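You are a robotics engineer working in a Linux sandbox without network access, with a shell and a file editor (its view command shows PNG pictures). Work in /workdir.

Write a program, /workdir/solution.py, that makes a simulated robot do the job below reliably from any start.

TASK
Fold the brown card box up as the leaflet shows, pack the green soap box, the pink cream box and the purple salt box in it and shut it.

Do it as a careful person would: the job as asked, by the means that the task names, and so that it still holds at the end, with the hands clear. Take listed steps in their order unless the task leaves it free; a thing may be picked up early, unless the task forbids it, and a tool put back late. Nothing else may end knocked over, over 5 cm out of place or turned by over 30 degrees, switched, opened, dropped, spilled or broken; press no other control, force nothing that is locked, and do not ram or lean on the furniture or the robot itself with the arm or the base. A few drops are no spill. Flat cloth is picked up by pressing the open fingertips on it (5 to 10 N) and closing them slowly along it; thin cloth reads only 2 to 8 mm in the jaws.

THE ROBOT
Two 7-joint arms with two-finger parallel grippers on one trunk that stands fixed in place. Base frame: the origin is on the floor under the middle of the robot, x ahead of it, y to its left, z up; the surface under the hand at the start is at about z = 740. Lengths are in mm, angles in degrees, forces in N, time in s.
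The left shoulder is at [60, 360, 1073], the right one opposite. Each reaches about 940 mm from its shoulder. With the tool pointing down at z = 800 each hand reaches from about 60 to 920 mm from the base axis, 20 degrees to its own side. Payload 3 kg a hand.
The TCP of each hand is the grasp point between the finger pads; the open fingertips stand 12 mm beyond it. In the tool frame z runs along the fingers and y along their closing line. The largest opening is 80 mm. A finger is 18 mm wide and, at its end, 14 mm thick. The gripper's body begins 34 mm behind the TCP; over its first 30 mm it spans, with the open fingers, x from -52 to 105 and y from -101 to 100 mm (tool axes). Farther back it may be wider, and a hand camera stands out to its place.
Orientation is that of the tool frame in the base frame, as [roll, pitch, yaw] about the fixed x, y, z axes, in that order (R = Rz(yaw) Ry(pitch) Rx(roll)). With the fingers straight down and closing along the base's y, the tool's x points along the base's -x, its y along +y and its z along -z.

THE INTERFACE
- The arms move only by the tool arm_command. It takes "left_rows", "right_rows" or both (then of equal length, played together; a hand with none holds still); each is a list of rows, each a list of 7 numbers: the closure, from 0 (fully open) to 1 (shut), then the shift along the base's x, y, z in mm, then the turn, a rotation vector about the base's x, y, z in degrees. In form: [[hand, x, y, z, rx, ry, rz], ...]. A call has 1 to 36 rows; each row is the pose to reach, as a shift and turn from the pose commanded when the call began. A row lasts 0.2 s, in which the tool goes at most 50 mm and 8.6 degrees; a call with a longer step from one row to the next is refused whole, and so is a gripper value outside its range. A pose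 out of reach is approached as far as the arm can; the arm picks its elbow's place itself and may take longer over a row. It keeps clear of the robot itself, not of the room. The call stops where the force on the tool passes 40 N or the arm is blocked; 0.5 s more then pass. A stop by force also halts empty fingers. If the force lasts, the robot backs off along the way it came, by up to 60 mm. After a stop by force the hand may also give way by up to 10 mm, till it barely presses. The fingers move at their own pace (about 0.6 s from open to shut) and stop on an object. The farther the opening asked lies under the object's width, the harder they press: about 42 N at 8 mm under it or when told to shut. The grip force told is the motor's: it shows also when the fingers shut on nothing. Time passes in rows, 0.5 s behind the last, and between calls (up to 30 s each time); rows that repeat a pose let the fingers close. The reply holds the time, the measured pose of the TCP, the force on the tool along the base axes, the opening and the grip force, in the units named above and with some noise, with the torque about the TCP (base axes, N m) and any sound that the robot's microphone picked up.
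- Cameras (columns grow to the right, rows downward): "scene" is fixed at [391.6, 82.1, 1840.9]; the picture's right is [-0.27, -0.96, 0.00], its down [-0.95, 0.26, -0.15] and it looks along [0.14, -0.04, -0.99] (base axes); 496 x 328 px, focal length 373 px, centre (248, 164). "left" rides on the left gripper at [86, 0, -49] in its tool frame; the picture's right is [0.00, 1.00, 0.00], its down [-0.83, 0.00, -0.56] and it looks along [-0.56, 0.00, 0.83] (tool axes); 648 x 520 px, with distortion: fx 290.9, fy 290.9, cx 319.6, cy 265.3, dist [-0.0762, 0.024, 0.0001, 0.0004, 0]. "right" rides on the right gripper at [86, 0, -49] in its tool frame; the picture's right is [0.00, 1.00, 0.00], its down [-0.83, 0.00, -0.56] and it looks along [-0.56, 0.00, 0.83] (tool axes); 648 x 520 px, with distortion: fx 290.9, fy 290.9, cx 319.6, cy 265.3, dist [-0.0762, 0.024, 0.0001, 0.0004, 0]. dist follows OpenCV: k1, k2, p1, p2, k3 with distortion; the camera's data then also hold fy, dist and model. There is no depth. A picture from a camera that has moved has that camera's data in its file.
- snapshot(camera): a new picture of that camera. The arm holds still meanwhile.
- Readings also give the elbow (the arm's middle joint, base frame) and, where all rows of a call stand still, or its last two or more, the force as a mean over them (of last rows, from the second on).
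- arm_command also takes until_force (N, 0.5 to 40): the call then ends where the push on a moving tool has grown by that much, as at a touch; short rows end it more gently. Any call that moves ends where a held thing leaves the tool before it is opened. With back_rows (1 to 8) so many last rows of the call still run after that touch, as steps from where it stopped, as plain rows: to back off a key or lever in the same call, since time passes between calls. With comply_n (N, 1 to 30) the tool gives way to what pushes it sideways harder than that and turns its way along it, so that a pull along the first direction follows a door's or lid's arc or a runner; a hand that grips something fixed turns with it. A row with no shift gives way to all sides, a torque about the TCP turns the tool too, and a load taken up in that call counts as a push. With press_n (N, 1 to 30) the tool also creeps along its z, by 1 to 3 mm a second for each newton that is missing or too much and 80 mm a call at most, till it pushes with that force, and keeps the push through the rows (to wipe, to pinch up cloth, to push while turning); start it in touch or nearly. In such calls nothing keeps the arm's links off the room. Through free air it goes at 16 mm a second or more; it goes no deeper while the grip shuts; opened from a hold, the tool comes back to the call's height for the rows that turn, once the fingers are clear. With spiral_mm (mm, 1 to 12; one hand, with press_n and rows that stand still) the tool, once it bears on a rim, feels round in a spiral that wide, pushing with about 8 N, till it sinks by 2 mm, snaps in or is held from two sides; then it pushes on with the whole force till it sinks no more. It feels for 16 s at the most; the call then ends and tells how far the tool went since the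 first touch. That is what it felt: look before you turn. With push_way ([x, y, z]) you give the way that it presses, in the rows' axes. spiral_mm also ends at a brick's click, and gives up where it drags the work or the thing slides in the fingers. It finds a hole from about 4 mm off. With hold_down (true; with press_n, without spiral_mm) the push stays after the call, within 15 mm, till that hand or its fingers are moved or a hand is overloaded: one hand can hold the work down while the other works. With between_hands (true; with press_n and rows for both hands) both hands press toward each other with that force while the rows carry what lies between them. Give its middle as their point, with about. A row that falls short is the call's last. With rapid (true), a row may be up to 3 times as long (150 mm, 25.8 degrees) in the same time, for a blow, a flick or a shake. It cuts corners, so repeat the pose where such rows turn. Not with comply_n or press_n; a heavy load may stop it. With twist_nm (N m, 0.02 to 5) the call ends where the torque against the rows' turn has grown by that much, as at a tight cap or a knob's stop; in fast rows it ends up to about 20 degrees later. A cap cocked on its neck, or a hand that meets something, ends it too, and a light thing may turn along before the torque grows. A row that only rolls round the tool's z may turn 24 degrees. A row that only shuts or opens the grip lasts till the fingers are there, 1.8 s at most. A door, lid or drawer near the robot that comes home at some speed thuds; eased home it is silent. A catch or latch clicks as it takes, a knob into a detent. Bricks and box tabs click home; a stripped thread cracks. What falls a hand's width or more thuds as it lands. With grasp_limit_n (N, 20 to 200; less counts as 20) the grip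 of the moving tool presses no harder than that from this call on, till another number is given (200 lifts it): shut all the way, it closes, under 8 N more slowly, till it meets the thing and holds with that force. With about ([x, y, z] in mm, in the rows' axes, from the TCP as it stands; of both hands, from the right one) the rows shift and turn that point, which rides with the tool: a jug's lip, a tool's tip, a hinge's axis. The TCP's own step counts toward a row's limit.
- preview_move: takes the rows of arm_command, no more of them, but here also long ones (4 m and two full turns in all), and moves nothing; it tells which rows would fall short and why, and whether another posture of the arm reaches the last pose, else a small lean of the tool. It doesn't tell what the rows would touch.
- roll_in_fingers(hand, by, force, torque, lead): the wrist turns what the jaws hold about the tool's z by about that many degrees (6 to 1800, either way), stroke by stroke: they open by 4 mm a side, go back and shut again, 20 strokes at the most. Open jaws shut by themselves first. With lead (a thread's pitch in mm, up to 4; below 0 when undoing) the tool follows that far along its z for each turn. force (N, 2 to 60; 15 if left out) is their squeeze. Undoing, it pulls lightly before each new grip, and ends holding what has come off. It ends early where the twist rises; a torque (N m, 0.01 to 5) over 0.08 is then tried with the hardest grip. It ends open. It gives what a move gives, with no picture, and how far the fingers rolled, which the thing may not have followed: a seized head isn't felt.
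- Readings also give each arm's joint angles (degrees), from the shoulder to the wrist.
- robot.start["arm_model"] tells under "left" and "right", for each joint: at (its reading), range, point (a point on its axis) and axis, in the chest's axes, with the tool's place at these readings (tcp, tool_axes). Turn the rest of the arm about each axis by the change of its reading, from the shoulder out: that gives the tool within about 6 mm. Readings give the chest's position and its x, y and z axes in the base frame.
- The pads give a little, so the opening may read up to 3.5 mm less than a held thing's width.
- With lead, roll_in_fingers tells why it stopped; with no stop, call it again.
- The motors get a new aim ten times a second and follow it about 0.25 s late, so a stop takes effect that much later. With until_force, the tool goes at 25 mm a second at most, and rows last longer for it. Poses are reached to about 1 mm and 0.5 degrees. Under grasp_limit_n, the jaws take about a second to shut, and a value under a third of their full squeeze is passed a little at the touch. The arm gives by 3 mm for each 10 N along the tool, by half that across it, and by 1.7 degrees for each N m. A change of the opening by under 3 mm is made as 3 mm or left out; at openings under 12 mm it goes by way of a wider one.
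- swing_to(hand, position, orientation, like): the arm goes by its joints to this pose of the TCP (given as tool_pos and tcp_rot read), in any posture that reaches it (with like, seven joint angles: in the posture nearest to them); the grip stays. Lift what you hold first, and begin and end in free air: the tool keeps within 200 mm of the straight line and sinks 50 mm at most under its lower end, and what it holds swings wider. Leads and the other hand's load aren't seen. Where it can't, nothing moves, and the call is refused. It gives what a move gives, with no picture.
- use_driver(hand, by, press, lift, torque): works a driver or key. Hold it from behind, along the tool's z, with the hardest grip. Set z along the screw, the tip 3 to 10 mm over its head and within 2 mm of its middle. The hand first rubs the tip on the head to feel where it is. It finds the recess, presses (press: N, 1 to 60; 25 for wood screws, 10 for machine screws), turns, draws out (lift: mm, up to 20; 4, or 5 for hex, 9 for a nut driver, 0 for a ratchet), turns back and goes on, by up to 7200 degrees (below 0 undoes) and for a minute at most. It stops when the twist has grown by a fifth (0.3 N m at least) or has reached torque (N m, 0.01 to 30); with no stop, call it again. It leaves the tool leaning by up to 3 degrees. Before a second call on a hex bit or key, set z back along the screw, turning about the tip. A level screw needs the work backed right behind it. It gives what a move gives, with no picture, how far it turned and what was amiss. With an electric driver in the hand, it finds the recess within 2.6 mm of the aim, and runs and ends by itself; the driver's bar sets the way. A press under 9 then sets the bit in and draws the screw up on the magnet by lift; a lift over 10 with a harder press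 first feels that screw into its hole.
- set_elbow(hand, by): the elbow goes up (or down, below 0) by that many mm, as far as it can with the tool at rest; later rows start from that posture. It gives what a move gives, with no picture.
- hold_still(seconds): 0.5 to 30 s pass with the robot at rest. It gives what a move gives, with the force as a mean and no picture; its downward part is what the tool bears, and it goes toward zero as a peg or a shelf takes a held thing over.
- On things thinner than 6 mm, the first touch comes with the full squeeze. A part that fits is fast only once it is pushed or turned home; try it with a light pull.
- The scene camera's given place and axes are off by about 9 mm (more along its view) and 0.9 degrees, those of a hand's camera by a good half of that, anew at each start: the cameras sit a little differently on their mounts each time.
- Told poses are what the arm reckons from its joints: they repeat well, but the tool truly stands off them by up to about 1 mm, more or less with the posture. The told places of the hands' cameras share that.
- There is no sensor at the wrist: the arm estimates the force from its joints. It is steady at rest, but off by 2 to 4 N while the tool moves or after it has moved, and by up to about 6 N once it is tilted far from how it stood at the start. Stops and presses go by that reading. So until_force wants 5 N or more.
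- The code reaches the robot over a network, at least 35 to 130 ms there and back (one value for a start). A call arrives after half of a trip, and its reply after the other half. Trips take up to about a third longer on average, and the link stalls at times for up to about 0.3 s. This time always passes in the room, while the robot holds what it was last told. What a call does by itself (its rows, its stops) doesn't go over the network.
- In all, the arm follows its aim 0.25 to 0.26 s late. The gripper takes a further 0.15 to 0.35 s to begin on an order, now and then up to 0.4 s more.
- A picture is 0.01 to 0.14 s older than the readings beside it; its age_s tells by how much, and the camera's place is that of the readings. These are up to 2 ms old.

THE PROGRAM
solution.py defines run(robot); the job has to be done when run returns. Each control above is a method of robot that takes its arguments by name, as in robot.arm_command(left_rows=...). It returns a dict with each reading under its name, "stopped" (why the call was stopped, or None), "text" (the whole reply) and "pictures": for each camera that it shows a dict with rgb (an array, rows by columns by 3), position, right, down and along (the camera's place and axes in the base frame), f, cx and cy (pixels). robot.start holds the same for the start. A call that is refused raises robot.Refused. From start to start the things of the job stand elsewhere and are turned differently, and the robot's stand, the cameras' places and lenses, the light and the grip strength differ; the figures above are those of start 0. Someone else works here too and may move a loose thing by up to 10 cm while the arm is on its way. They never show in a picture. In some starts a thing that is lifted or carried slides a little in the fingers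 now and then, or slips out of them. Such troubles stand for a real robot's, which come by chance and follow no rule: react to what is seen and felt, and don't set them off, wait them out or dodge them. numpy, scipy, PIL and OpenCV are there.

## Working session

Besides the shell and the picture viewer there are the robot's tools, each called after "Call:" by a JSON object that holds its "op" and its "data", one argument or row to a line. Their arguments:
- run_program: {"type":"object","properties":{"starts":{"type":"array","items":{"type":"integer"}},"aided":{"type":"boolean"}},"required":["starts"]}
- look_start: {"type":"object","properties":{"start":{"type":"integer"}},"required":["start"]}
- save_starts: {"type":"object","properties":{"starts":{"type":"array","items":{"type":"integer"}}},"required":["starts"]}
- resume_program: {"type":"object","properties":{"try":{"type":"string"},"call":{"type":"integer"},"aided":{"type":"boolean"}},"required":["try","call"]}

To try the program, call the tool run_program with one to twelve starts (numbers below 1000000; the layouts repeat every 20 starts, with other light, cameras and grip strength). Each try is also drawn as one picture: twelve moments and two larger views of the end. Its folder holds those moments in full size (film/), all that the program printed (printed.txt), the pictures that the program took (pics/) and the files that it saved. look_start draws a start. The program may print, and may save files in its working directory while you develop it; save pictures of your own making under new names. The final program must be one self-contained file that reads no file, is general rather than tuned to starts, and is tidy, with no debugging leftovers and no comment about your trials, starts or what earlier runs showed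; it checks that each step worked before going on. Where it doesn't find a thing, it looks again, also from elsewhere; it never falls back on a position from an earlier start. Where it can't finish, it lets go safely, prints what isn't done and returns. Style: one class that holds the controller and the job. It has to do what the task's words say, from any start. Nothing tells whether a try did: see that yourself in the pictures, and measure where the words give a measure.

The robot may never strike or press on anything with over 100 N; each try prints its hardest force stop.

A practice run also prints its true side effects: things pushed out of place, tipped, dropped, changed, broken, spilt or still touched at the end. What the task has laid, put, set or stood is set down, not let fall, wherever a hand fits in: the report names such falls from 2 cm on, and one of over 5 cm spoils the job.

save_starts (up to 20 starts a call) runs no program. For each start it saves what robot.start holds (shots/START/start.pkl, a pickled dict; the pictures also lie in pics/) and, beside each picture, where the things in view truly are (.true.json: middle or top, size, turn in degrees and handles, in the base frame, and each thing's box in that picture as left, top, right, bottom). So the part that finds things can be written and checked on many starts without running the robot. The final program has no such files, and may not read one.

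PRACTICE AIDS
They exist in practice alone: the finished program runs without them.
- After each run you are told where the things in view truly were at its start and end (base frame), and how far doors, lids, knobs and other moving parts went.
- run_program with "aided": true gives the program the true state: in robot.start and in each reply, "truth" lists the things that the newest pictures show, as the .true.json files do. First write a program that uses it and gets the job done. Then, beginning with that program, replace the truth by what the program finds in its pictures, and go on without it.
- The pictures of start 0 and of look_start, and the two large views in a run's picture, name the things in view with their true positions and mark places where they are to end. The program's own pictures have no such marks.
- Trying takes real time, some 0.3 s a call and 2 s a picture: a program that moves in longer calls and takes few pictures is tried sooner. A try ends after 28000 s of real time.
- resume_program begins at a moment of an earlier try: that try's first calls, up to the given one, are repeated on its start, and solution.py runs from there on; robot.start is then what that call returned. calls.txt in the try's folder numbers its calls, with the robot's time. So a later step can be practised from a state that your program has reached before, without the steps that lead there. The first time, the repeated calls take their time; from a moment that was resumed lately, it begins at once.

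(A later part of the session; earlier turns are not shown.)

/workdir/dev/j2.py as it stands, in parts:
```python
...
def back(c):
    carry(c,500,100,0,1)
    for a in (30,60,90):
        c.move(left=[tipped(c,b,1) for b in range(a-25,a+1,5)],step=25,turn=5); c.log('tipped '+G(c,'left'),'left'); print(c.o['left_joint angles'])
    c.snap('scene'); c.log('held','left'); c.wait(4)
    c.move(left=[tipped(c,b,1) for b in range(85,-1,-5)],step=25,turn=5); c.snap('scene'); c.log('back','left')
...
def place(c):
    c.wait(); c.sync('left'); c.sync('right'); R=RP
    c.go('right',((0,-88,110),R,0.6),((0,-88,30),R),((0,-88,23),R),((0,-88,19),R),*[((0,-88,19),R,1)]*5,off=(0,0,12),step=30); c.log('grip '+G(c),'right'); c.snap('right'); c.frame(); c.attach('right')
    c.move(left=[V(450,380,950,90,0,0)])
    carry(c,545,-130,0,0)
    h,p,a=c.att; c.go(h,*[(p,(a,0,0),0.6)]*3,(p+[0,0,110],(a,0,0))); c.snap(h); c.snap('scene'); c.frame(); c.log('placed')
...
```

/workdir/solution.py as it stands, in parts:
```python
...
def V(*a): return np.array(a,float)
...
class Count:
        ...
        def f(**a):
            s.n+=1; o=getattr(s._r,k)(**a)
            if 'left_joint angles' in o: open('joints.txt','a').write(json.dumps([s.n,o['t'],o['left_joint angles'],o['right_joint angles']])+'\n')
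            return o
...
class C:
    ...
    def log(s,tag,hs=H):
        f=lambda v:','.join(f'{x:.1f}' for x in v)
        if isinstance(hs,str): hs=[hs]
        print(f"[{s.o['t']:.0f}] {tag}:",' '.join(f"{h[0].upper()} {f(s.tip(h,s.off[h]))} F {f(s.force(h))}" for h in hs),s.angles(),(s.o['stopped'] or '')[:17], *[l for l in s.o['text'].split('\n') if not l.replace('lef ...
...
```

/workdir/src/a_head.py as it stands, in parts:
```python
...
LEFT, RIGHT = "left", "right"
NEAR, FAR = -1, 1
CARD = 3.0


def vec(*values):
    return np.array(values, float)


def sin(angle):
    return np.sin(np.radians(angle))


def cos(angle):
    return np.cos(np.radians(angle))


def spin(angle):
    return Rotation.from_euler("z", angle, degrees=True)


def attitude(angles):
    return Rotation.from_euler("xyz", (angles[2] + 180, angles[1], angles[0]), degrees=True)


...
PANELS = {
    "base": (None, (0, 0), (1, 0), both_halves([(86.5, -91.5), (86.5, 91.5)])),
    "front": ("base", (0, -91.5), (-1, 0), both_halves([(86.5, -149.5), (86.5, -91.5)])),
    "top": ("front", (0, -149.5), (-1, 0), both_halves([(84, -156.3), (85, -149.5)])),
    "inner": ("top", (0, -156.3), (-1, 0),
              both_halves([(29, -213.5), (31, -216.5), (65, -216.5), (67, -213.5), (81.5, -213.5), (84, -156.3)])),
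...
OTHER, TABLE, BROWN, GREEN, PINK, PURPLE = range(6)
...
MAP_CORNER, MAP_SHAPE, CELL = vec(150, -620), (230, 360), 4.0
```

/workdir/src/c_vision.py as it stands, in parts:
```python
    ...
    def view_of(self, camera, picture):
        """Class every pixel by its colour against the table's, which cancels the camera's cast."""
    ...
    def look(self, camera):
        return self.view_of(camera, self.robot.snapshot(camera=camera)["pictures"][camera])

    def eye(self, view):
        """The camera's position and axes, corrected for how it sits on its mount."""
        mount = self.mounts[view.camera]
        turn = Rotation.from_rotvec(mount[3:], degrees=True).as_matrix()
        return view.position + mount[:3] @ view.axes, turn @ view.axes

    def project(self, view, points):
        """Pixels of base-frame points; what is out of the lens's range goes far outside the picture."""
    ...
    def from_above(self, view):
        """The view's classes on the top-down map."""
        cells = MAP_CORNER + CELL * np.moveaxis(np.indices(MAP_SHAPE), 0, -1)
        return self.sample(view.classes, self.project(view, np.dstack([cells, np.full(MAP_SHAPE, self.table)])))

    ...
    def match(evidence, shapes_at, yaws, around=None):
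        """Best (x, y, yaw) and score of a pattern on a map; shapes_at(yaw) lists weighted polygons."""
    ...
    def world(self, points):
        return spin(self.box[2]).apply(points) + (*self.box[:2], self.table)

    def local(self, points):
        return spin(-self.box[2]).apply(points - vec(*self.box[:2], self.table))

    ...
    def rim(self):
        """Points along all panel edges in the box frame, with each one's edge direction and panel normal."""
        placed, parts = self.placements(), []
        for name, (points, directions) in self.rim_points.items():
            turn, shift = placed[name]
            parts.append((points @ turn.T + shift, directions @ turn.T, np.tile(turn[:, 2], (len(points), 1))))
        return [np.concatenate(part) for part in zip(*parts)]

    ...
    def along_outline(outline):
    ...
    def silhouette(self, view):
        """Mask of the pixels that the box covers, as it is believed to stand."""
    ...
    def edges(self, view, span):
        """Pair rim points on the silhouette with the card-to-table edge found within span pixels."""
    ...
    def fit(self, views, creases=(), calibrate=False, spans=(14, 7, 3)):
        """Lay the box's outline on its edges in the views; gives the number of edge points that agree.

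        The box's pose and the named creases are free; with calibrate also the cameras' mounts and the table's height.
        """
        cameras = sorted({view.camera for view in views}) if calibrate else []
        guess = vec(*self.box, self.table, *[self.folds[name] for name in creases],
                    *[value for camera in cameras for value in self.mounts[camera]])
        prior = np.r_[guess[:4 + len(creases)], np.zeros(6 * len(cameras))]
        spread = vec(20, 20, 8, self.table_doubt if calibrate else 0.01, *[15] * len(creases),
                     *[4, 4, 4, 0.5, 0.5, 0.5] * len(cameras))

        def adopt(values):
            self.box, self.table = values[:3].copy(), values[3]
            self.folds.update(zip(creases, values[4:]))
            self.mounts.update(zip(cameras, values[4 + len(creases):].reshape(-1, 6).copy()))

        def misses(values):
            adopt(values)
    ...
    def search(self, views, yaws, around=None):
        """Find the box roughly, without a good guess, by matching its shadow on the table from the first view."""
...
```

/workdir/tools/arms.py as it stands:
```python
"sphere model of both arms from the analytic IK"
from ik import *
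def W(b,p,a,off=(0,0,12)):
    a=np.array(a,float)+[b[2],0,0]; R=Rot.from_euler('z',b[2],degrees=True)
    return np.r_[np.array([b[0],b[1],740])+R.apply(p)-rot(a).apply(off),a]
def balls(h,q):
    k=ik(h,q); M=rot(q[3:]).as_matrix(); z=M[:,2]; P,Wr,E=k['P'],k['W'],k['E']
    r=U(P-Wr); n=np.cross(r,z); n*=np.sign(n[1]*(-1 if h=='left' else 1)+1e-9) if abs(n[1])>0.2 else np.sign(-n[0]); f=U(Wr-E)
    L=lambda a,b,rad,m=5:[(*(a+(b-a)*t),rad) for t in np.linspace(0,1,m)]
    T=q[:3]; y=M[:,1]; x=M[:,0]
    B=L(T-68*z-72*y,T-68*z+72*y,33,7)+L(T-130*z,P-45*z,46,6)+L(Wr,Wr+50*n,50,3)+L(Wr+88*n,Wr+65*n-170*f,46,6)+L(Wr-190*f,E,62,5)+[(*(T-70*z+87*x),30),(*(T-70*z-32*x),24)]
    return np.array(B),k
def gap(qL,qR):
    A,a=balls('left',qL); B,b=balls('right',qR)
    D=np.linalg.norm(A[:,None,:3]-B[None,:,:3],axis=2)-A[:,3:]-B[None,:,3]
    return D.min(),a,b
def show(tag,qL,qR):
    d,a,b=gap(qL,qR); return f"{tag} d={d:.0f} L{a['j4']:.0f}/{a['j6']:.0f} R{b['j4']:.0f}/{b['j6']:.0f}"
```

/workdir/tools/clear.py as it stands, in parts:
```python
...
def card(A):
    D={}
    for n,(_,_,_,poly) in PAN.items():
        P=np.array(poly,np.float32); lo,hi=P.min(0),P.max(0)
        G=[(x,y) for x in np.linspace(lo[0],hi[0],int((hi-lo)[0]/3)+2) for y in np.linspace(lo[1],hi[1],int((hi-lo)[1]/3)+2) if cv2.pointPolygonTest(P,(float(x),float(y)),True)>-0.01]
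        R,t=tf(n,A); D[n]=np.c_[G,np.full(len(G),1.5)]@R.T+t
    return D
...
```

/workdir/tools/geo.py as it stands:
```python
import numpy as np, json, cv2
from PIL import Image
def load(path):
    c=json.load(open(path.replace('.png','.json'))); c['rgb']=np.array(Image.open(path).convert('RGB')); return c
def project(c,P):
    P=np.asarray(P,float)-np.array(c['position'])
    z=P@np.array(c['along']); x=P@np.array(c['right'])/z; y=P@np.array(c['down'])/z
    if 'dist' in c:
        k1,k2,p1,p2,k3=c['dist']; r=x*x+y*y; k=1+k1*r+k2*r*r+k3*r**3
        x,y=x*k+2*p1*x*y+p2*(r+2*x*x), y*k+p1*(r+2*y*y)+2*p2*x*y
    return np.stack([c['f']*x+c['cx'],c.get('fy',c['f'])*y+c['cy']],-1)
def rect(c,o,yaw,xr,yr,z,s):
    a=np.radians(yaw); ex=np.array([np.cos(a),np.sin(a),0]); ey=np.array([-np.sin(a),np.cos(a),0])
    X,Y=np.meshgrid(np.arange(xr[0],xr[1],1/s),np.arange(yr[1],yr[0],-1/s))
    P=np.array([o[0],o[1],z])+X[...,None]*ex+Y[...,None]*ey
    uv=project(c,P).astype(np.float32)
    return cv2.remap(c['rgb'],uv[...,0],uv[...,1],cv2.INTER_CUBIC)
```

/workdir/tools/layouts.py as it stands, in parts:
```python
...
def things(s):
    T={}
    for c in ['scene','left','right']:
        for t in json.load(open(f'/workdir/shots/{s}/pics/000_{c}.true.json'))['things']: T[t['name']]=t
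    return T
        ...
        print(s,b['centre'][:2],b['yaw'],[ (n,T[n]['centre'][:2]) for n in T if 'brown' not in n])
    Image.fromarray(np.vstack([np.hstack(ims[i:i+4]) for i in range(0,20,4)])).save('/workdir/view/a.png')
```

```bash
cd /workdir && grep -h -B2 -A1 "other arm" runs/04*/printed.txt | cut -c1-420 | head -12; head -32 runs/027_start8/printed.txt | cut -c1-170; grep -h -i "stopped in" runs/*/printed.txt | sed 's/.*stopped in row [0-9]*//' | cut -c1-150 | sort | uniq -c | sort -rn | head; grep -h -i -E "slip|left the" runs/*/printed.txt | cut -c1-250 | head -5; sed -n 1,40p runs/033_start8/printed.txt | cut -c1-120
```

```text
[16] dragged: L -0.3,85.8,4.3 F 1.9,-2.7,5.6  box=644,163,741 y34 t0 
track [520.  200.9] 0.41 frame 643.2 162.8 33.64
[19] !!: L -0.4,84.7,4.0 F -4.0,-2.4,20.4 R -110.7,-80.7,113.8 F -0.6,-1.2,-0.5  box=643,163,741 y34 t0  right hand out of reach, approached as far as the arm can: row 7 (row 7: the arm would meet the other arm; short by 10.0 mm and 0.0 degrees)
chest axes: [[1.0, 0.0001, 0.0004], [-0.0001, 1.0, 0.0002], [-0.0004, -0.0002, 1.0]]
--
[14] dragged: L -0.3,84.5,5.2 F 1.7,-2.2,5.0  box=489,235,741 y7 t0 
track [419.2 239.2] -0.22 frame 489.0 235.2 6.94
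[17] !!: L 0.2,85.3,4.9 F -3.6,0.2,21.9 R -95.2,-96.6,121.4 F -0.5,-0.3,0.3   right hand out of reach, approached as far as the arm can: row 7 (row 7: the arm would meet the other arm; short by 30.0 mm and 1.0 degrees)
chest axes: [[1.0, 0.0, 0.0004], [0.0, 1.0, 0.0002], [-0.0004, -0.0002, 1.0]]
--
[14] dragged: L 0.9,84.8,4.4 F 2.3,0.0,4.6  box=437,146,741 y-2 t0 
track [385.6 180.3] -0.28 frame 436.6 146.6 -1.71
--- sideL (call 5)
track [519.  142.4] 1.11 frame 519.0 142.4 1.11
[11] table: R -148.2,-72.5,-2.4 F 0.0,0.4,0.2  box=519,142,741 y1 t0 
[12] up: L -0.0,84.1,4.3 F -5.4,0.2,22.3 R -148.6,-72.6,-2.2 F 0.0,0.5,0.1  
track [519.1 142.2] 1.11 frame 519.4 142.4 0.97
[14] lift: L 3.5,85.1,4.1 F 3.4,1.1,18.1 R -120.3,-74.0,39.4 F -9.7,-4.7,2.7  LS=46 box=524,143,741 y2 t0 
track [523.9 143.1] 1.91 frame 524.2 143.2 1.94
[18] over: L -0.0,84.3,4.1 F 4.5,0.5,17.4 R -46.5,-72.5,26.2 F -9.7,-3.6,20.0  LS=145 LFE=-20 LBE=-20 
[24] held: L -0.0,84.3,4.1 F 3.5,0.8,18.0 R -43.9,-72.5,22.1 F -1.5,0.4,9.0  LS=155 LFE=-59 LBE=-59 
[26] back: L -0.1,84.3,4.1 F 3.5,1.2,18.4 R -108.9,-73.2,85.7 F 0.3,1.5,0.3  LS=89 LFE=-29 LBE=-29 
--- sideR (call 13)
track [523.8 143.1] 1.81 frame 524.2 143.2 1.94
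[31] table: R 147.4,-72.1,0.4 F 0.3,-0.2,-0.1  stopped in row 5 
[32] up: L -0.2,84.2,4.0 F -3.3,3.1,22.3 R 147.2,-72.3,0.5 F 0.2,-0.3,-0.1  
track [523.8 143. ] 1.81 frame 524.2 143.0 1.94
[34] lift: L -0.6,83.5,4.0 F -5.2,0.5,22.6 R 119.8,-74.7,45.2 F 6.8,-1.3,1.5  RS=50 box=522,142,741 y1 t0 
track [522.4 142.2] 1.11 frame 522.4 142.4 0.97
[38] over: L -0.0,84.3,4.0 F -4.1,0.4,21.8 R 48.2,-72.2,28.4 F 3.3,-2.7,18.5  RS=143 RFE=-14 RBE=-14 
[44] held: L 0.1,84.4,4.0 F -4.3,0.4,22.4 R 46.2,-72.0,24.9 F 1.7,-1.7,12.9  RS=149 RFE=-38 RBE=-38 
[46] back: L 0.2,84.3,4.0 F -4.0,0.5,21.5 R 107.9,-73.1,84.5 F 1.0,0.3,0.8  RS=86 RFE=-16 RBE=-16 
--- earR (call 21)
track [522.8 142.2] 1.21 frame 522.4 142.4 0.97
[50] in: R 43.1,-106.0,26.3 F 0.9,-0.3,1.7  RFE=80 
[52] along: R 87.7,-50.2,31.1 F 0.8,1.5,0.4  RS=89 RFE=150 box=523,142,741 y1 t0 
[56] out: R 98.1,-115.7,89.8 F 0.7,1.2,0.3  RS=86 RFE=83 
--- earL (call 26)
track [523.5 142.1] 1.41 frame 522.6 142.4 0.97
[59] !!: L 1.8,85.5,4.6 F 1.6,0.4,6.0 R -108.9,-145.0,46.1 F -0.8,-1.0,2.6  LS=79 LFE=-22 BW=-1 box=524,144,742 y1 t0 stopped in row 12
stopped in row 12 (right hand): the force on the tool passed its limit at 40 N (the readings are from after the stop); the commanded pose is now the measured one
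     32  
      8  (left hand): the force on the tool passed its limit at 40 N (the readings are from after the stop); the commanded pose is now the measured one
      7   stops so far: 1, the hardest at 40 N
      3  (right hand): the force on the tool passed its limit at 40 N (the readings are from after the stop); the commanded pose is now the measured one
      2  (right hand): the force on the tool changed by as much as was asked; the commanded pose now lies on the row's line, as far along as the tool got
      2  (left hand): the force on the tool changed by as much as was asked; the commanded pose now lies on the row's line, as far along as the tool got
      1  (right hand): the force on the tool passed its limit at 57 N (the readings are from after the stop); the commanded pose is now the measured one
      1  (right hand): the force on the tool passed its limit at 47 N (the readings are from after the stop); the commanded pose is now the measured one
      1  (left hand): the force on the tool passed its limit at 40 N (the readings
      1  (left hand): the force on the tool changed by as much as was asked; the c
--- click (call 57)
[104] low: R 0.7,-79.2,16.7 F -0.5,0.3,3.9  IW=59 box=524,141,741 y2 t0 
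30.3 1.3
[106] shut: R 0.7,-85.8,17.0 F -1.3,-0.7,2.4  RS=89 WT=84 IW=82 box=524,139,742 y2 t0 
20.0 20.1
[108] ease: R -0.1,-87.5,15.9 F -0.1,0.5,0.0  WT=87 IW=77 box=524,137,742 y2 t0 
22.2 5.2
[110] shut: R -0.2,-86.1,16.4 F 0.5,-0.0,1.7  WT=79 IW=90 box=524,140,742 y2 t0 
17.8 21.4
[112] ease: R -0.2,-86.4,15.9 F 1.2,0.8,0.7  WT=83 IW=83 box=524,138,742 y2 t0 
20.4 6.2
[114] shut: R 0.6,-86.7,16.7 F 2.1,0.7,2.6  FW=90 WT=71 IW=103 box=524,141,741 y2 t0 
13.3 22.7
[115] ease: R 0.8,-86.6,16.8 F 1.4,1.2,2.4  IW=104 box=525,142,741 y2 t0 
14.4 0.1
[117] shut: R 0.8,-86.8,16.8 F 0.6,0.1,1.4  WT=70 IW=110 box=525,143,742 y2 t0 
9.2 24.1
['stopped', 'text', 't', 'chest position', 'chest axes', 'truth', 'pictures']
[118] ease: R 0.4,-85.2,17.2 F 0.5,-0.3,3.0  IW=107 box=524,144,741 y2 t0 
30.0 0.0
[118] seen: L -2.2,199.4,112.3 F 0.5,-0.2,1.3 R 0.4,-85.2,17.2 F 0.5,-0.3,3.0  
--- end (call 67)
```

```bash
cd /workdir/tools && python -c "
from layouts import things
import pickle
for s in range(20):
    T=things(s); st=pickle.load(open(f'../shots/{s}/start.pkl','rb'))
    print(s,[ (T[n]['size'],T[n]['foot_top_z'][0]) for n in ('brown card box','green soap box','pink cream box','purple salt box') if n in T], st['left_tool_pos'],st['right_tool_pos'], st['left_tcp_rot'][2], st['right_tcp_rot'][2])
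" | cut -c1-250
```

```text
0 [([173.0, 183.0, 3.0], 740.0), ([75.0, 48.0, 22.0], 740.0), ([95.0, 30.0, 22.0], 740.0), ([70.0, 45.0, 22.0], 740.0)] [590.0, 272.1, 1007.5] [489.8, -185.2, 1048.3] 180.0 -179.9
1 [([173.0, 183.0, 3.0], 740.0), ([75.0, 48.0, 22.0], 740.0), ([95.0, 30.0, 22.0], 740.0), ([70.0, 45.0, 22.0], 740.0)] [577.6, 106.7, 993.2] [540.8, -278.0, 978.4] -180.0 -180.0
2 [([173.0, 183.0, 3.0], 740.0), ([75.0, 48.0, 22.0], 740.0), ([95.0, 30.0, 22.0], 740.0), ([70.0, 45.0, 22.0], 740.0)] [556.0, 202.4, 1062.3] [571.2, -273.6, 1024.7] -179.9 180.0
3 [([173.0, 183.0, 3.0], 740.0), ([75.0, 48.0, 22.0], 740.0), ([95.0, 30.0, 22.0], 740.0), ([70.0, 45.0, 22.0], 740.0)] [651.6, 119.3, 1018.3] [513.6, -322.6, 1078.0] 180.0 180.0
4 [([173.0, 183.0, 3.0], 740.0), ([75.0, 48.0, 22.0], 740.0), ([95.0, 30.0, 22.0], 740.0), ([70.0, 45.0, 22.0], 740.0)] [563.3, 248.7, 1006.4] [637.1, -225.5, 1073.3] -180.0 -180.0
5 [([173.0, 183.0, 3.0], 740.0), ([75.0, 48.0, 22.0], 740.0), ([95.0, 30.0, 22.0], 740.0), ([70.0, 45.0, 22.0], 740.0)] [408.5, 39.0, 1073.6] [423.4, -293.2, 1027.0] -180.0 -179.9
6 [([173.0, 183.0, 3.0], 740.0), ([75.0, 48.0, 22.0], 740.0), ([95.0, 30.0, 22.0], 740.0), ([70.0, 45.0, 22.0], 740.0)] [470.7, 226.6, 1040.7] [565.3, -261.8, 1026.5] 180.0 180.0
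7 [([173.0, 183.0, 3.0], 740.0), ([75.0, 48.0, 22.0], 740.0), ([95.0, 30.0, 22.0], 740.0), ([70.0, 45.0, 22.0], 740.0)] [492.6, 173.0, 1056.2] [549.7, -296.0, 997.5] -180.0 180.0
8 [([173.0, 183.0, 3.0], 740.0), ([75.0, 48.0, 22.0], 740.0), ([95.0, 30.0, 22.0], 740.0), ([70.0, 45.0, 22.0], 740.0)] [536.9, 171.5, 1007.0] [537.9, -228.8, 1000.9] -179.9 -179.9
9 [([173.0, 183.0, 3.0], 740.0), ([75.0, 48.0, 22.0], 740.0), ([95.0, 30.0, 22.0], 740.0), ([70.0, 45.0, 22.0], 740.0)] [577.6, 366.1, 981.0] [579.8, -159.7, 1070.8] -180.0 -180.0
10 [([173.0, 183.0, 3.0], 740.0), ([75.0, 48.0, 22.0], 740.0), ([95.0, 30.0, 22.0], 740.0), ([70.0, 45.0, 22.0], 740.0)] [481.6, 189.0, 993.4] [457.0, -302.7, 974.2] 180.0 -179.9
11 [([173.0, 183.0, 3.0], 740.0), ([75.0, 48.0, 22.0], 740.0), ([95.0, 30.0, 22.0], 740.0), ([70.0, 45.0, 22.0], 740.0)] [453.7, 292.0, 1066.2] [566.1, -112.3, 1045.9] 180.0 -179.9
12 [([173.0, 183.0, 3.0], 740.0), ([75.0, 48.0, 22.0], 740.0), ([95.0, 30.0, 22.0], 740.0), ([70.0, 45.0, 22.0], 740.0)] [556.3, 211.8, 1073.4] [583.9, -282.1, 974.1] 180.0 -180.0
13 [([173.0, 183.0, 3.0], 740.0), ([75.0, 48.0, 22.0], 740.0), ([95.0, 30.0, 22.0], 740.0), ([70.0, 45.0, 22.0], 740.0)] [473.7, 252.6, 1001.4] [514.1, -234.8, 1006.9] 180.0 180.0
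14 [([173.0, 183.0, 3.0], 740.0), ([75.0, 48.0, 22.0], 740.0), ([95.0, 30.0, 22.0], 740.0), ([70.0, 45.0, 22.0], 740.0)] [584.9, 103.2, 1026.8] [590.8, -347.2, 1017.5] -180.0 179.9
15 [([173.0, 183.0, 3.0], 740.0), ([75.0, 48.0, 22.0], 740.0), ([95.0, 30.0, 22.0], 740.0), ([70.0, 45.0, 22.0], 740.0)] [630.3, 194.2, 1058.2] [543.0, -354.0, 1076.1] -179.9 -180.0
16 [([173.0, 183.0, 3.0], 740.0), ([95.0, 30.0, 22.0], 740.0), ([70.0, 45.0, 22.0], 740.0)] [634.8, 161.0, 978.1] [605.6, -312.9, 1059.5] -179.9 -179.9
17 [([173.0, 183.0, 3.0], 740.0), ([75.0, 48.0, 22.0], 740.0), ([95.0, 30.0, 22.0], 740.0), ([70.0, 45.0, 22.0], 740.0)] [480.6, 64.7, 997.9] [456.0, -285.8, 1051.3] -179.9 -179.9
18 [([173.0, 183.0, 3.0], 740.0), ([75.0, 48.0, 22.0], 740.0), ([95.0, 30.0, 22.0], 740.0), ([70.0, 45.0, 22.0], 740.0)] [548.7, 192.5, 998.6] [469.4, -271.7, 1061.9] 180.0 -180.0
19 [([173.0, 183.0, 3.0], 740.0), ([75.0, 48.0, 22.0], 740.0), ([95.0, 30.0, 22.0], 740.0), ([70.0, 45.0, 22.0], 740.0)] [577.1, 213.4, 1064.0] [514.9, -317.5, 974.7] -179.9 -179.9
```

```bash
cd /workdir/tools && grep -l "other arm" ../runs/04*/printed.txt; grep -h -B1 "other arm" ../runs/04*/printed.txt | grep -E "track|!!" | cut -c1-130; python -c "
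from arms import *
HL=(180,-8,0)
def t(tag,b,p,a=(270,0,0)):
    qL=W(b,(0,85,4),HL); qR=W(b,p,a); A,_=balls('left',qL); B,_=balls('right',qR)
    D=np.linalg.norm(A[:,None,:3]-B[None,:,:3],axis=2)-A[:,3:]-B[None,:,3]
    print(show(tag,qL,qR),np.unravel_index(D.argmin(),D.shape), 'arms only',D[13:27].min().round(),np.unravel_index(D[13:27].argmin(),D[13:27].shape))
t('0',(643,163,34),(-110.7,-80.7,113.8)); t('11',(489,235,7),(-95,-96.6,121.4)); t('8',(524,143,2),(-108,-73,85),(270,10,0)); t('8',(524,143,2),(-110,-72,60));t('8',(524,143,2),(-164,-72,85))
"; tail -2 ../runs/045_start11/joints.txt; tail -2 ../runs/045_start0/joints.txt
```

```text
../runs/045_start0/printed.txt
../runs/045_start11/printed.txt
../runs/045_start19/printed.txt
../runs/045_start9/printed.txt
track [520.  200.9] 0.41 frame 643.2 162.8 33.64
[19] !!: L -0.4,84.7,4.0 F -4.0,-2.4,20.4 R -110.7,-80.7,113.8 F -0.6,-1.2,-0.5  box=643,163,741 y34 t0  right hand out of reach, 
track [419.2 239.2] -0.22 frame 489.0 235.2 6.94
[17] !!: L 0.2,85.3,4.9 F -3.6,0.2,21.9 R -95.2,-96.6,121.4 F -0.5,-0.3,0.3   right hand out of reach, approached as far as the ar
track [385.6 180.3] -0.28 frame 436.6 146.6 -1.71
[17] !!: L -0.3,84.7,4.1 F -4.5,0.7,21.1 R -105.2,-81.5,113.5 F -0.2,-1.6,0.8  box=437,147,741 y-2 t0  right hand out of reach, ap
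track [439.8 259.2] -0.23 frame 436.0 243.0 -39.25
[17] !!: L -0.1,85.7,4.1 F -3.0,-0.1,23.0 R -100.8,-98.3,119.7 F 0.3,0.4,0.8   right hand out of reach, approached as far as the a
0 d=47 L120/31 R100/45 (np.int64(18), np.int64(16)) arms only 47.0 (np.int64(5), np.int64(16))
11 d=15 L144/20 R117/39 (np.int64(16), np.int64(28)) arms only 15.0 (np.int64(3), np.int64(28))
8 d=29 L133/26 R131/21 (np.int64(16), np.int64(7)) arms only 29.0 (np.int64(3), np.int64(7))
8 d=6 L133/26 R125/28 (np.int64(16), np.int64(8)) arms only 6.0 (np.int64(3), np.int64(8))
8 d=33 L133/26 R133/28 (np.int64(18), np.int64(10)) arms only 33.0 (np.int64(5), np.int64(10))
[15, 14.5, [8.7, 18.7, -2.0, 154.8, 6.4, 14.3, 0.3], [29.7, 3.7, 15.1, 132.2, -10.1, 51.8, -38.2]]
[16, 17.3, [8.7, 18.7, -2.0, 154.8, 6.4, 14.3, 0.3], [41.4, 22.0, 21.0, 122.5, -13.1, 38.5, -18.2]]
[15, 16.9, [12.8, 27.2, -3.1, 136.0, 6.7, 24.6, 3.7], [23.2, -6.5, 12.6, 144.6, -9.2, 48.1, -47.8]]
[16, 19.2, [12.8, 27.2, -3.1, 136.0, 6.7, 24.6, 3.7], [35.3, 26.0, 18.9, 117.3, -13.5, 39.2, -27.5]]
```

```bash
cd /workdir
python - <<'E'
s=open('/workdir/src/a_head.py').read()
s=s.replace('''CARD = 3.0
''','''CARD = 3.0
TIP = 12.0  # from the TCP to the fingertips
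OPEN = 80.0
''')
s+='''
# Cartons in packing order: name, size, place in the box and the hand's heading there.
CARTONS = {
    GREEN: ("green soap box", (75, 48, 22), (-33, 31), 270),
    PINK: ("pink cream box", (95, 30, 22), (8, -38), 180),
    PURPLE: ("purple salt box", (70, 45, 22), (36, 31), 180),
}
LEAFLET_WIDTH, LEAFLET_LEAN = 420, 27

SHOULDERS = {LEFT: vec(60, 360, 1073), RIGHT: vec(60, -360, 1073)}
# A hand's outermost points, from its fingertips in the tool frame: fingers, palm ends, camera, back.
HAND = vec((0, 20, 0), (0, -20, 0), (0, 101, -46), (0, -101, -46), (105, 0, -60), (-52, 0, -60))
UPRIGHT, HOLD_BASE, HOLD_LID = (180, 0, 0), (180, -8, 0), (270, 4, 0)


def station(hands, supported, yaws, best):
    """What a stage needs of the box's place: the hands' outermost poses, points on the table, a range of yaw."""
    return SimpleNamespace(hands=hands, supported=vec(*supported), yaws=yaws, best=vec(*best))


UNDER_BASE = [(-45, -90, 0), (-45, 90, 0), (90, -90, 0)]
WALL_STATION = station(
    [(LEFT, (0, 85, 0), HOLD_BASE), (RIGHT, (0, -232, 0), UPRIGHT), (RIGHT, (164, -76, 0), (270, 10, 0)),
     (RIGHT, (155, -128, 26), (270, 12, -20)), (RIGHT, (-155, -128, 26), (270, 12, 20))],
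    [(-95, -90, 0), (-95, 130, 0), (-30, -235, 0)], (-15, 15), (500, 130, 0))
EAR_STATIONS = {s: station(
    [(RIGHT, (0, -86, 15), UPRIGHT), (LEFT, (s * 126, 100, 36), (90, 6, 0)), (LEFT, (s * 86, 135, 36), (90, 6, 0))],
    UNDER_BASE, (-30, -5), (500, 115, -20)) for s in (NEAR, FAR)}
TIPPING_STATION = station(
    [(LEFT, (0, -86, 15), UPRIGHT), (LEFT, (0, 14, 159), (180, 0, 60)), (LEFT, (0, 106, 182), (180, 0, 90)),
     (RIGHT, (36, 31, 120), UPRIGHT)], UNDER_BASE + [(-60, 300, 0)], (-20, 10), (500, 100, 0))
LID_STATION = station(
    [(RIGHT, (0, -86, 15), UPRIGHT), (RIGHT, (0, 163, 0), HOLD_LID), (RIGHT, (0, 324, 33), UPRIGHT),
     (LEFT, (152, 288, 0), (90, 21, 0)), (LEFT, (-152, 288, 0), (90, 21, 0)), (LEFT, (0, 390, 0), UPRIGHT)],
    UNDER_BASE + [(-135, 288, 0)], (-15, 15), (545, -130, 0))


class BoxPacker:
    """Finds the blank and the cartons, and folds, packs and shuts the box with both arms."""

    def __init__(self, robot):
        self.robot, self.reading = robot, robot.start
        self.aim = {LEFT: vec(0, 0, 0, 110, 0, 0, OPEN), RIGHT: vec(0, 0, 0, 250, 0, 0, OPEN)}
        self.aim = {hand: self.measured(hand) for hand in self.aim}
        self.cast, self.mounts = {}, {camera: np.zeros(6) for camera in (LEFT, RIGHT, "scene")}
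        self.rim_points = {name: self.along_outline(panel[3]) for name, panel in PANELS.items()}
        self.table, self.table_edges, self.leaflet, self.cartons = 740.0, None, None, {}
        self.box, self.folds = vec(520, 120, 0), dict.fromkeys(PANELS, 0.0)
        self.hold = None
'''
open('/workdir/src/a_head.py','w').write(s)
E
cat > src/b_motion.py <<'E'

    # ------------------------------------------------------------------ motion
    # A waypoint is the TCP's place, the attitude and the opening; an opening of NaN keeps the last one.

    def measured(self, hand):
        roll, tilt, heading = self.reading[hand + "_tcp_rot"]
        heading += 360 * round((self.aim[hand][3] - heading) / 360)
        return vec(*self.reading[hand + "_tool_pos"], heading, tilt, roll % 360 - 180, self.aim[hand][6])

    def at(self, point, angles, finger=0, gap=np.nan):
        """Waypoint with the fingertips on a box-frame point; finger picks a spot along the closing line."""
        angles = vec(*angles) + (self.box[2], 0, 0)
        return vec(*self.world(vec(*point)) - attitude(angles).apply((0, finger, TIP)), *angles, gap)

    def tip(self, waypoint, finger=0):
        return self.local(waypoint[:3] + attitude(waypoint[3:6]).apply((0, finger, TIP)))

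    def shifted(self, hand, shift=(0, 0, 0), gap=np.nan):
        return vec(*self.aim[hand][:3] + spin(self.box[2]).apply(shift), *self.aim[hand][3:6], gap)

    def opening(self, hand):
        return self.reading[hand + "_finger_gap"]

    def rows_through(self, ways, step, turn):
        """Cut the hands' ways into rows that they play together."""
        rows = {hand: [self.aim[hand]] for hand in ways}
        for index in range(max(map(len, ways.values()))):
            legs = {hand: np.nan_to_num(way[min(index, len(way) - 1)] - rows[hand][-1]) for hand, way in ways.items()}
            length = max(max(np.linalg.norm(leg[:3]) / step, np.linalg.norm(leg[3:6]) / turn) for leg in legs.values())
            count = int(length - 1e-6) + 1
            for hand, leg in legs.items():
                start = rows[hand][-1]
                rows[hand] += [start + leg * vec(*[(k + 1) / count] * 6, 1) for k in range(count)]
        return {hand: np.array(rows[hand][1:]) for hand in ways}

    def command(self, hand, row):
        turn = attitude(row[3:6]) * attitude(self.aim[hand][3:6]).inv()
        return vec(np.clip(1 - row[6] / OPEN, 0, 1), *(row - self.aim[hand])[:3], *turn.as_rotvec(degrees=True)).tolist()

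    def move(self, left=(), right=(), step=40, turn=7, **options):
        """Lead the hands through their waypoints. Tells whether a touch that was asked for ended the move."""
        rows = self.rows_through({hand: way for hand, way in ((LEFT, left), (RIGHT, right)) if len(way)}, step, turn)
        while all(map(len, rows.values())):
            turned = np.max([np.abs(rows[hand][:36, 3:6] - self.aim[hand][3:6]).sum(1) for hand in rows], 0)
            count = int(np.cumprod(turned < 150).sum())
            self.reading = self.robot.arm_command(
                **{hand + "_rows": [self.command(hand, row) for row in rows[hand][:count]] for hand in rows}, **options)
            for hand in rows:
                self.aim[hand], rows[hand] = rows[hand][count - 1], rows[hand][count:]
            if self.reading["stopped"]:
                self.aim = {hand: self.measured(hand) for hand in self.aim}
                if "until_force" in options and "as much as was asked" in self.reading["text"]:
                    return True
                raise RuntimeError(f"a move was cut short ({self.reading['stopped']})")
            if "out of reach" in self.reading["text"] and self.resync(rows):
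                raise RuntimeError("a pose was out of reach")
        return False

    def resync(self, hands):
        """Take the measured pose as the aim of each hand that stands well off its aim; tells whether one did."""
        astray = [hand for hand in hands if np.linalg.norm((self.measured(hand) - self.aim[hand])[:6]) > 5]
        self.aim.update({hand: self.measured(hand) for hand in astray})
        return bool(astray)

    def go(self, hand, *way, **options):
        return self.move(**{hand: way}, **options)

    def wait(self, seconds):
        self.reading = self.robot.hold_still(seconds=seconds)

    def grip(self, hand, gap, rows=4, **options):
        self.go(hand, *[self.shifted(hand, gap=gap)] * rows, **options)

    def risen(self, hand, height):
        return self.shifted(hand, (0, 0, max(0, height - self.tip(self.aim[hand])[2])))

    def parked(self, hand):
        """The way up and aside to where a hand is clear of the other's work."""
        side = 1 if hand == LEFT else -1
        aside = max(380, side * self.box[1] + 330)
        return [self.risen(hand, 130), vec(400, side * aside, self.table + 230, 180 - 50 * side, 0, 0, np.nan)]
E
python - <<'E'
s=open('/workdir/src/c_vision.py').read()
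# table height stays fixed
s=s.replace('''        The box's pose and the named creases are free; with calibrate also the cameras' mounts and the table's height.
''','''        The box's pose and the named creases are free; with calibrate also the cameras' mounts.
''')
s=s.replace('''        guess = vec(*self.box, self.table, *[self.folds[name] for name in creases],''','''        guess = vec(*self.box, *[self.folds[name] for name in creases],''')
s=s.replace('''guess[:4 + len(creases)]''','''guess[:3 + len(creases)]''')
s=s.replace('''        spread = vec(20, 20, 8, self.table_doubt if calibrate else 0.01, *[15] * len(creases),
                     *[4, 4, 4, 0.5, 0.5, 0.5] * len(cameras))''','''        spread = vec(20, 20, 8, *[10] * len(creases), *[4, 4, 4, 0.5, 0.5, 0.5] * len(cameras))''')
s=s.replace('''            self.box, self.table = values[:3].copy(), values[3]
            self.folds.update(zip(creases, values[4:]))
            self.mounts.update(zip(cameras, values[4 + len(creases):].reshape(-1, 6).copy()))''','''            self.box = values[:3].copy()
            self.folds.update(zip(creases, values[3:]))
            self.mounts.update(zip(cameras, values[3 + len(creases):].reshape(-1, 6).copy()))''')
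s+='''
    def over_table(self, view):
        """Mask of the pixels that look at the table top; the floor beyond it is as brown as card."""
        rows, columns = np.indices(view.classes.shape)[:, ::4, ::4]
        ground = self.on_level(view, np.dstack([columns, rows]), self.table)
        mask = (self.inside_table(ground) > 0).astype(np.uint8)
        return cv2.resize(mask, view.classes.shape[::-1], interpolation=cv2.INTER_NEAREST)

    def on_level(self, view, pixels, height):
        """Where the rays through the pixels meet a level plane."""
        position, axes = self.eye(view)
        bent = flat = (pixels - view.centre) / view.focal
        for _ in range(3):
            r2 = (flat ** 2).sum(-1, keepdims=True)
            flat = bent / (1 + r2 * (view.distortion[0] + r2 * view.distortion[1]))
        rays = flat @ axes[:2] + axes[2]
        return position + rays * (height - position[2]) / np.minimum(rays[..., 2:], -0.01)

    def gauge(self, views, creases):
        """Find creases that stand far from their expected angles by trying the silhouette on the views."""
        evidence = [(view.classes == BROWN) * self.over_table(view).astype(int) - (view.classes == TABLE)
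                    for view in views]
        for name in creases:
            expected, scores = self.folds[name], {}
            for angle in (expected, *range(-30, 121, 10)):
                self.folds[name] = angle
                scores[angle] = sum(seen[self.silhouette(view) > 0].sum() for view, seen in zip(views, evidence))
                scores[angle] -= 100 * (angle != expected) + 4 * abs(angle - expected)
            self.folds[name] = max(scores, key=scores.get)

    def agrees(self, views):
        """Whether the views show card, and no bare table, where the box is believed to be."""
        seen = np.concatenate([view.classes[cv2.erode(self.silhouette(view), np.ones((7, 7))) > 0] for view in views])
        return (seen == TABLE).sum() < 0.015 * (seen == BROWN).sum()

    def locate(self, *cameras, creases=()):
        """Update the box's pose and the named creases from new pictures; gives how far the box has moved."""
        views = [self.look(camera) for camera in cameras]
        box, folds = self.box.copy(), dict(self.folds)
        for effort in range(3):
            self.box, self.folds = box.copy(), dict(folds)
            if effort:
                wider = [self.look("scene")] * (effort - 1) + views
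                self.search(wider, box[2] + np.arange(-48, 49, 3), around=box)
                self.fit(wider, spans=(16, 8))
            self.fit(views)
            self.gauge(views, creases)
            if self.fit(views, creases, spans=(10, 5, 3)) >= 25 and self.agrees(views):
                return np.linalg.norm((self.box - box) * (1, 1, 2))
        self.box, self.folds = box, folds
        raise RuntimeError("the box is not seen where it was")
'''
open('/workdir/src/c_vision.py','w').write(s)
E
cat > src/d_room.py <<'E'

    # ------------------------------------------------------------------ the room and the cartons

    def map_room(self, views):
        """Find the table's outline and the leaflet's foot from where bare table is seen."""
        cells = MAP_CORNER + CELL * np.moveaxis(np.indices(MAP_SHAPE), 0, -1)
        maps = np.array([self.from_above(view) for view in views])
        bare = cv2.morphologyEx((maps == TABLE).any(0).astype(np.uint8), cv2.MORPH_OPEN, np.ones((3, 3)))
        clear = bare | (maps > BROWN).any(0)
        for _, _, _, outline in PANELS.values():
            corners = (self.world(np.c_[outline, np.zeros(len(outline))])[:, :2] - MAP_CORNER) / CELL
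            cv2.fillPoly(clear, [np.round(corners[:, ::-1]).astype(np.int32)], 1)
        clear = cv2.morphologyEx(clear, cv2.MORPH_CLOSE, np.ones((3, 3)))
        _, labels, stats, _ = cv2.connectedComponentsWithStats(clear)
        self.table_edges = ConvexHull(cells[(labels == 1 + stats[1:, cv2.CC_STAT_AREA].argmax()) & (bare > 0)]).equations

        def shapes_at(yaw):
            half = LEAFLET_WIDTH / 2
            return [(spin(yaw).apply([(-m, -half - m, 0), (-m, half + m, 0), (60, half + m, 0), (60, -half - m, 0)]), weight)
                    for m, weight in ((40, -1), (0, 1))]

        leaflet, score = self.match(1.0 - 2 * clear, shapes_at, range(-40, 41, 2))
        self.leaflet = leaflet if score > 0.6 else None

    def inside_table(self, points):
        return -(points[..., :2] @ self.table_edges[:, :2].T + self.table_edges[:, 2]).max(-1)

    def find_carton(self, view, kind):
        """Fit the carton's block, lying on one of its long faces, to its outline in the view; None if not seen."""
        colour = cv2.morphologyEx((view.classes == kind).astype(np.uint8), cv2.MORPH_OPEN, np.ones((3, 3)))
        count, labels, stats, centres = cv2.connectedComponentsWithStats(
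            cv2.morphologyEx(colour * self.over_table(view), cv2.MORPH_CLOSE, np.ones((13, 13))))
        if count < 2 or stats[1:, cv2.CC_STAT_AREA].max() < 120:
            return None
        blob = 1 + stats[1:, cv2.CC_STAT_AREA].argmax()
        body = cv2.dilate((labels == blob).astype(np.uint8), np.ones((13, 13))) & np.isin(view.classes, (OTHER, kind))
        pixels = np.argwhere(cv2.morphologyEx(body, cv2.MORPH_OPEN, np.ones((4, 4))) | (labels == blob))[:, ::-1]
        directions = vec(cos(np.arange(0, 360, 7.5)), sin(np.arange(0, 360, 7.5)))
        extent = (pixels @ directions).max(0)
        middle = self.on_level(view, centres[blob], self.table + 14)
        floor = self.table + CARD * (np.abs(self.local(middle)[:2]).max() < 85)
        corners = np.indices((2, 2, 2)).reshape(3, -1).T - vec(0.5, 0.5, 0)

        def misses(values, size):
            outline = self.project(view, spin(values[2]).apply(corners * size) + (*values[:2], floor))
            return np.r_[(outline @ directions).max(0) + values[3] - extent, 3 * values[3]]

        length, width, height = CARTONS[kind][1]
        cost, values, size = min(
            ((fit.cost * doubt, tuple(fit.x), size)
             for size, doubt in (((length, width, height), 1), ((length, height, width), 2)) for yaw in (0, 60, 120)
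             for fit in [least_squares(misses, (*middle[:2], yaw, 0), loss="soft_l1", max_nfev=25, args=(size,))]))
        return SimpleNamespace(place=vec(*values[:2], floor), yaw=values[2], size=vec(*size), misfit=cost / len(extent))

    def note_cartons(self, views):
        """Keep the best sighting of each carton; gives the kinds that were seen."""
        seen = {}
        for kind in CARTONS:
            sightings = [carton for view in views if (carton := self.find_carton(view, kind))]
            if sightings:
                seen[kind] = min(sightings, key=lambda carton: carton.misfit)
        self.cartons.update(seen)
        return list(seen)

    # ------------------------------------------------------------------ where to work

    def clearance(self, points, cartons):
        """Distance from base-frame points to the leaflet and to the cartons."""
        def in_frame(origin, yaw):
            return np.moveaxis((points - origin) @ spin(yaw).as_matrix(), -1, 0)

        gaps = [np.full(points.shape[:-1], np.inf)]
        if self.leaflet is not None:
            depth, along, height = in_frame((*self.leaflet[:2], self.table), self.leaflet[2])
            gaps.append(np.maximum(np.abs(along) - LEAFLET_WIDTH / 2, height * sin(LEAFLET_LEAN) - depth * cos(LEAFLET_LEAN)))
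        for carton in cartons:
            x, y, z = in_frame(carton.place, carton.yaw)
            gaps.append(np.max([np.abs(x) - carton.size[0] / 2, np.abs(y) - carton.size[1] / 2, z - carton.size[2]], 0))
        return np.min(gaps, 0)

    def slack(self, boxes, station):
        """For each pose of the box, the least room that it leaves for the station's work and on the way there."""
        def placed(points, poses=boxes):
            turns = Rotation.from_euler("z", poses[:, 2:], degrees=True).as_matrix()
            return points @ turns.transpose(0, 2, 1) + np.c_[poses[:, :2], np.full(len(poses), self.table)][:, None]

        loose = [carton for carton in self.cartons.values() if carton.place[2] == self.table]
        outline = self.rim()[0][::4] * (1, 1, 0)
        room = [self.inside_table(placed(station.supported)).min(1), self.clearance(placed(outline), loose).min(1)]
        for share in (0.33, 0.67):
            room.append(self.clearance(placed(outline, self.box + share * (boxes - self.box)), loose).min(1) + 15)
        for hand, point, angles in station.hands:
            room.append(self.clearance(placed(point + attitude(angles).apply(HAND)), loose).min(1))
            tip, flange = np.moveaxis(placed(point + attitude(angles).apply([(0, 0, 0), (0, 0, -219)])), 1, 0)
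            axis, outward = (tip - flange) / 219, (flange - SHOULDERS[hand]) * (1, 1, 0)
            outward -= axis * (outward * axis).sum(1, keepdims=True)
            wrist = flange - 88 * outward / np.linalg.norm(outward, axis=1, keepdims=True)
            span = np.linalg.norm(wrist - SHOULDERS[hand], axis=1)
            room += [span - 230, 705 - span]
        return np.min(room, 0)

    def plan(self, station):
        """The pose to take the box to for a stage; None if it is well enough where it is."""
        low, high = station.yaws
        grid = np.meshgrid(np.arange(380, 700, 12), np.arange(-260, 310, 20), np.arange(low, high + 1, 5))
        boxes = np.vstack([self.box, np.reshape(grid, (3, -1)).T])
        away = (boxes - station.best) * (1, 1, 6)
        cost = 0.05 * np.linalg.norm(away, axis=1) - np.minimum(self.slack(boxes, station), 28)
        if low - 3 <= self.box[2] <= high + 3 and cost[0] < cost.min() + 8:
            return None
        return boxes[1 + cost[1:].argmin()]
E
cat > tools/vt.py <<'E'
"offline vision harness"
import sys,glob,time,re,json,pickle; sys.path.insert(0,'/workdir/tools')
from geo import load
import numpy as np, cv2
from PIL import Image
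exec(''.join(open(f).read() for f in sorted(glob.glob('/workdir/src/?_*.py'))))
np.set_printoptions(precision=1,suppress=True,linewidth=200)
def B():
    return BoxPacker(SimpleNamespace(start={h+k:[0,0,0] for h in (LEFT,RIGHT) for k in ('_tcp_rot','_tool_pos')}))
def view(b,f):
    n=f.split('/')[-1][:-4]; p=load(f); v=b.view_of(n.split('_')[1],p); v.rgb=p['rgb']; v.name=n; return v
def views(b,run,pat='*'):
    run=glob.glob(f'/workdir/runs/{run}')[0]
    return [view(b,f) for f in sorted(glob.glob(f'{run}/pics/{pat}.png')) if '/000_' not in f and 'scene' not in f]
def overlay(b,v,span=3):
    im=v.rgb.copy(); m=b.silhouette(v); cs,_=cv2.findContours(m,cv2.RETR_LIST,cv2.CHAIN_APPROX_NONE); cv2.drawContours(im,cs,-1,(255,0,0),1)
    for p in b.edges(v,span)[2]: cv2.circle(im,tuple(np.round(p).astype(int)),1,(0,255,0),-1)
    return im[::-1,::-1] if v.camera!='scene' else im
def sheet(ims,cols=3,sc=1):
    h,w=ims[0].shape[:2]; ims=[cv2.resize(i,(w,h)) for i in ims]
    ims=list(ims)+[np.zeros_like(ims[0])]*(-len(ims)%cols)
    o=np.vstack([np.hstack(ims[i:i+cols]) for i in range(0,len(ims),cols)]); Image.fromarray(cv2.resize(o,None,fx=sc,fy=sc,interpolation=cv2.INTER_AREA)).save('/workdir/view/a.png')
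E
cat > tools/t3.py <<'E'
from vt import *
from layouts import things
S={}
for run in sorted(glob.glob('/workdir/runs/04[56]*')):
    name=run.split('/')[-1]; b=B(); V=views(b,name); t=time.time(); T=things(int(name.split('start')[1])%20)
    b.search(V[:2],range(-180,180,4)); b.fit(V[:4],calibrate=True,spans=(16,8,4,3)); t0=time.time()
    b.map_room(V[:4]); t1=time.time(); b.note_cartons(V[:4]); t2=time.time()
    L=T.get('leaflet'); out=f"{name[4:]:8s} edge {400-b.inside_table(vec(400,100,0)):.0f} right {-300-b.inside_table(vec(650,-300,0)):.0f} leaf {b.leaflet}"
    if L: a=(L['yaw']+45)%90-45; out+=f" true {vec(*L['centre'][:2])-96.5*vec(cos(a),sin(a))} {a}"
    for k,c in b.cartons.items():
        t=T.get(CARTONS[k][0])
        if t: out+=f" | {c.place[:2]-t['centre'][:2]} {(c.yaw-t['yaw']+90)%180-90:.0f} {c.size[2]:.0f} {c.misfit:.2f}"
    print(out,f'{t1-t0:.1f} {t2-t1:.1f}'); S[name]={k:v for k,v in b.__dict__.items() if k!='robot'}
pickle.dump(S,open('/workdir/view/states.pkl','wb'))
E
cd tools && python t3.py
```

```text
start0   edge 378 right -416 leaf [878. 224.   2.] | [2.9 1.4] 1 22 0.24 | [4.6 0.6] 1 22 0.12 | [ 2.9 -3. ] 1 22 0.07 0.1 0.3
start11  edge 278 right -368 leaf [670. 280.   8.] | [0.6 2.2] 1 22 0.11 | [-0.  -8.1] -1 22 0.16 | [ 0.7 -6. ] 1 22 0.08 0.1 0.4
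start19  edge 280 right -518 leaf [706. 284. -20.] true [700.3 282. ] -20.0 | [ 0.6 -1.2] 1 22 0.20 | [ 1.4 -0.9] -2 22 0.16 | [ 0.2 -4.7] -4 22 0.11 0.1 0.3
start9   edge 278 right -416 leaf [826. 156.  10.] | [1.8 0.3] -1 22 0.17 | [ 3.1 -0.2] -0 22 0.12 | [ 1.8 -4. ] 0 22 0.11 0.1 0.4
start10  edge 330 right -516 leaf [898.  68.  -6.] | [ 0.9 -4.5] -0 22 0.12 | [2.7 2.2] -1 22 0.21 | [-0.1  1.1] 1 22 0.06 0.1 0.4
start17  edge 278 right -566 leaf [734. 192.  -6.] | [ 1.9 -3.8] 0 22 0.13 | [ 2.2 -1. ] -0 22 0.28 | [ 1.7 -2.3] -0 22 0.09 0.1 0.3
start18  edge 230 right -467 leaf [734. 136.   8.] true [728.7 135.9] 9.0 | [1.6 1. ] -1 22 0.11 | [ 1.2 -0. ] 0 22 0.24 | [ 0.5 -4.4] 3 22 0.07 0.1 0.3
start20  edge 378 right -416 leaf [878. 224.   4.] | [3.  1.2] 1 22 0.23 | [4.8 0.7] 1 22 0.09 | [ 2.6 -3. ] 0 22 0.06 0.1 0.4
start29  edge 282 right -420 leaf [830. 152.  10.] | [ 3.1 -1. ] -1 22 0.10 | [ 5.2 -1. ] 0 22 0.15 | [ 2.2 -4.6] -0 22 0.11 0.1 0.4
start3   edge 376 right -564 leaf [850.  60.  10.] true [847.   59.2] 10.0 | [ 1.7 -4.9] -0 22 0.12 | [2.5 1.5] 0 22 0.08 | [1.6 4.8] 5 22 0.81 0.1 0.4
start5   edge 378 right -564 leaf [882.  24.   0.] | [ 1.  -7.1] -0 22 0.06 | [ 3.6 -5.4] 1 22 0.21 | [-1.2 -5.8] -0 22 0.13 0.1 0.3
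start6   edge 330 right -467 leaf [842. 176.   0.] | [2.7 0.8] 1 22 0.11 | [3.3 0.5] -0 22 0.34 | [2.2 1.5] 0 22 0.05 0.1 0.4
```

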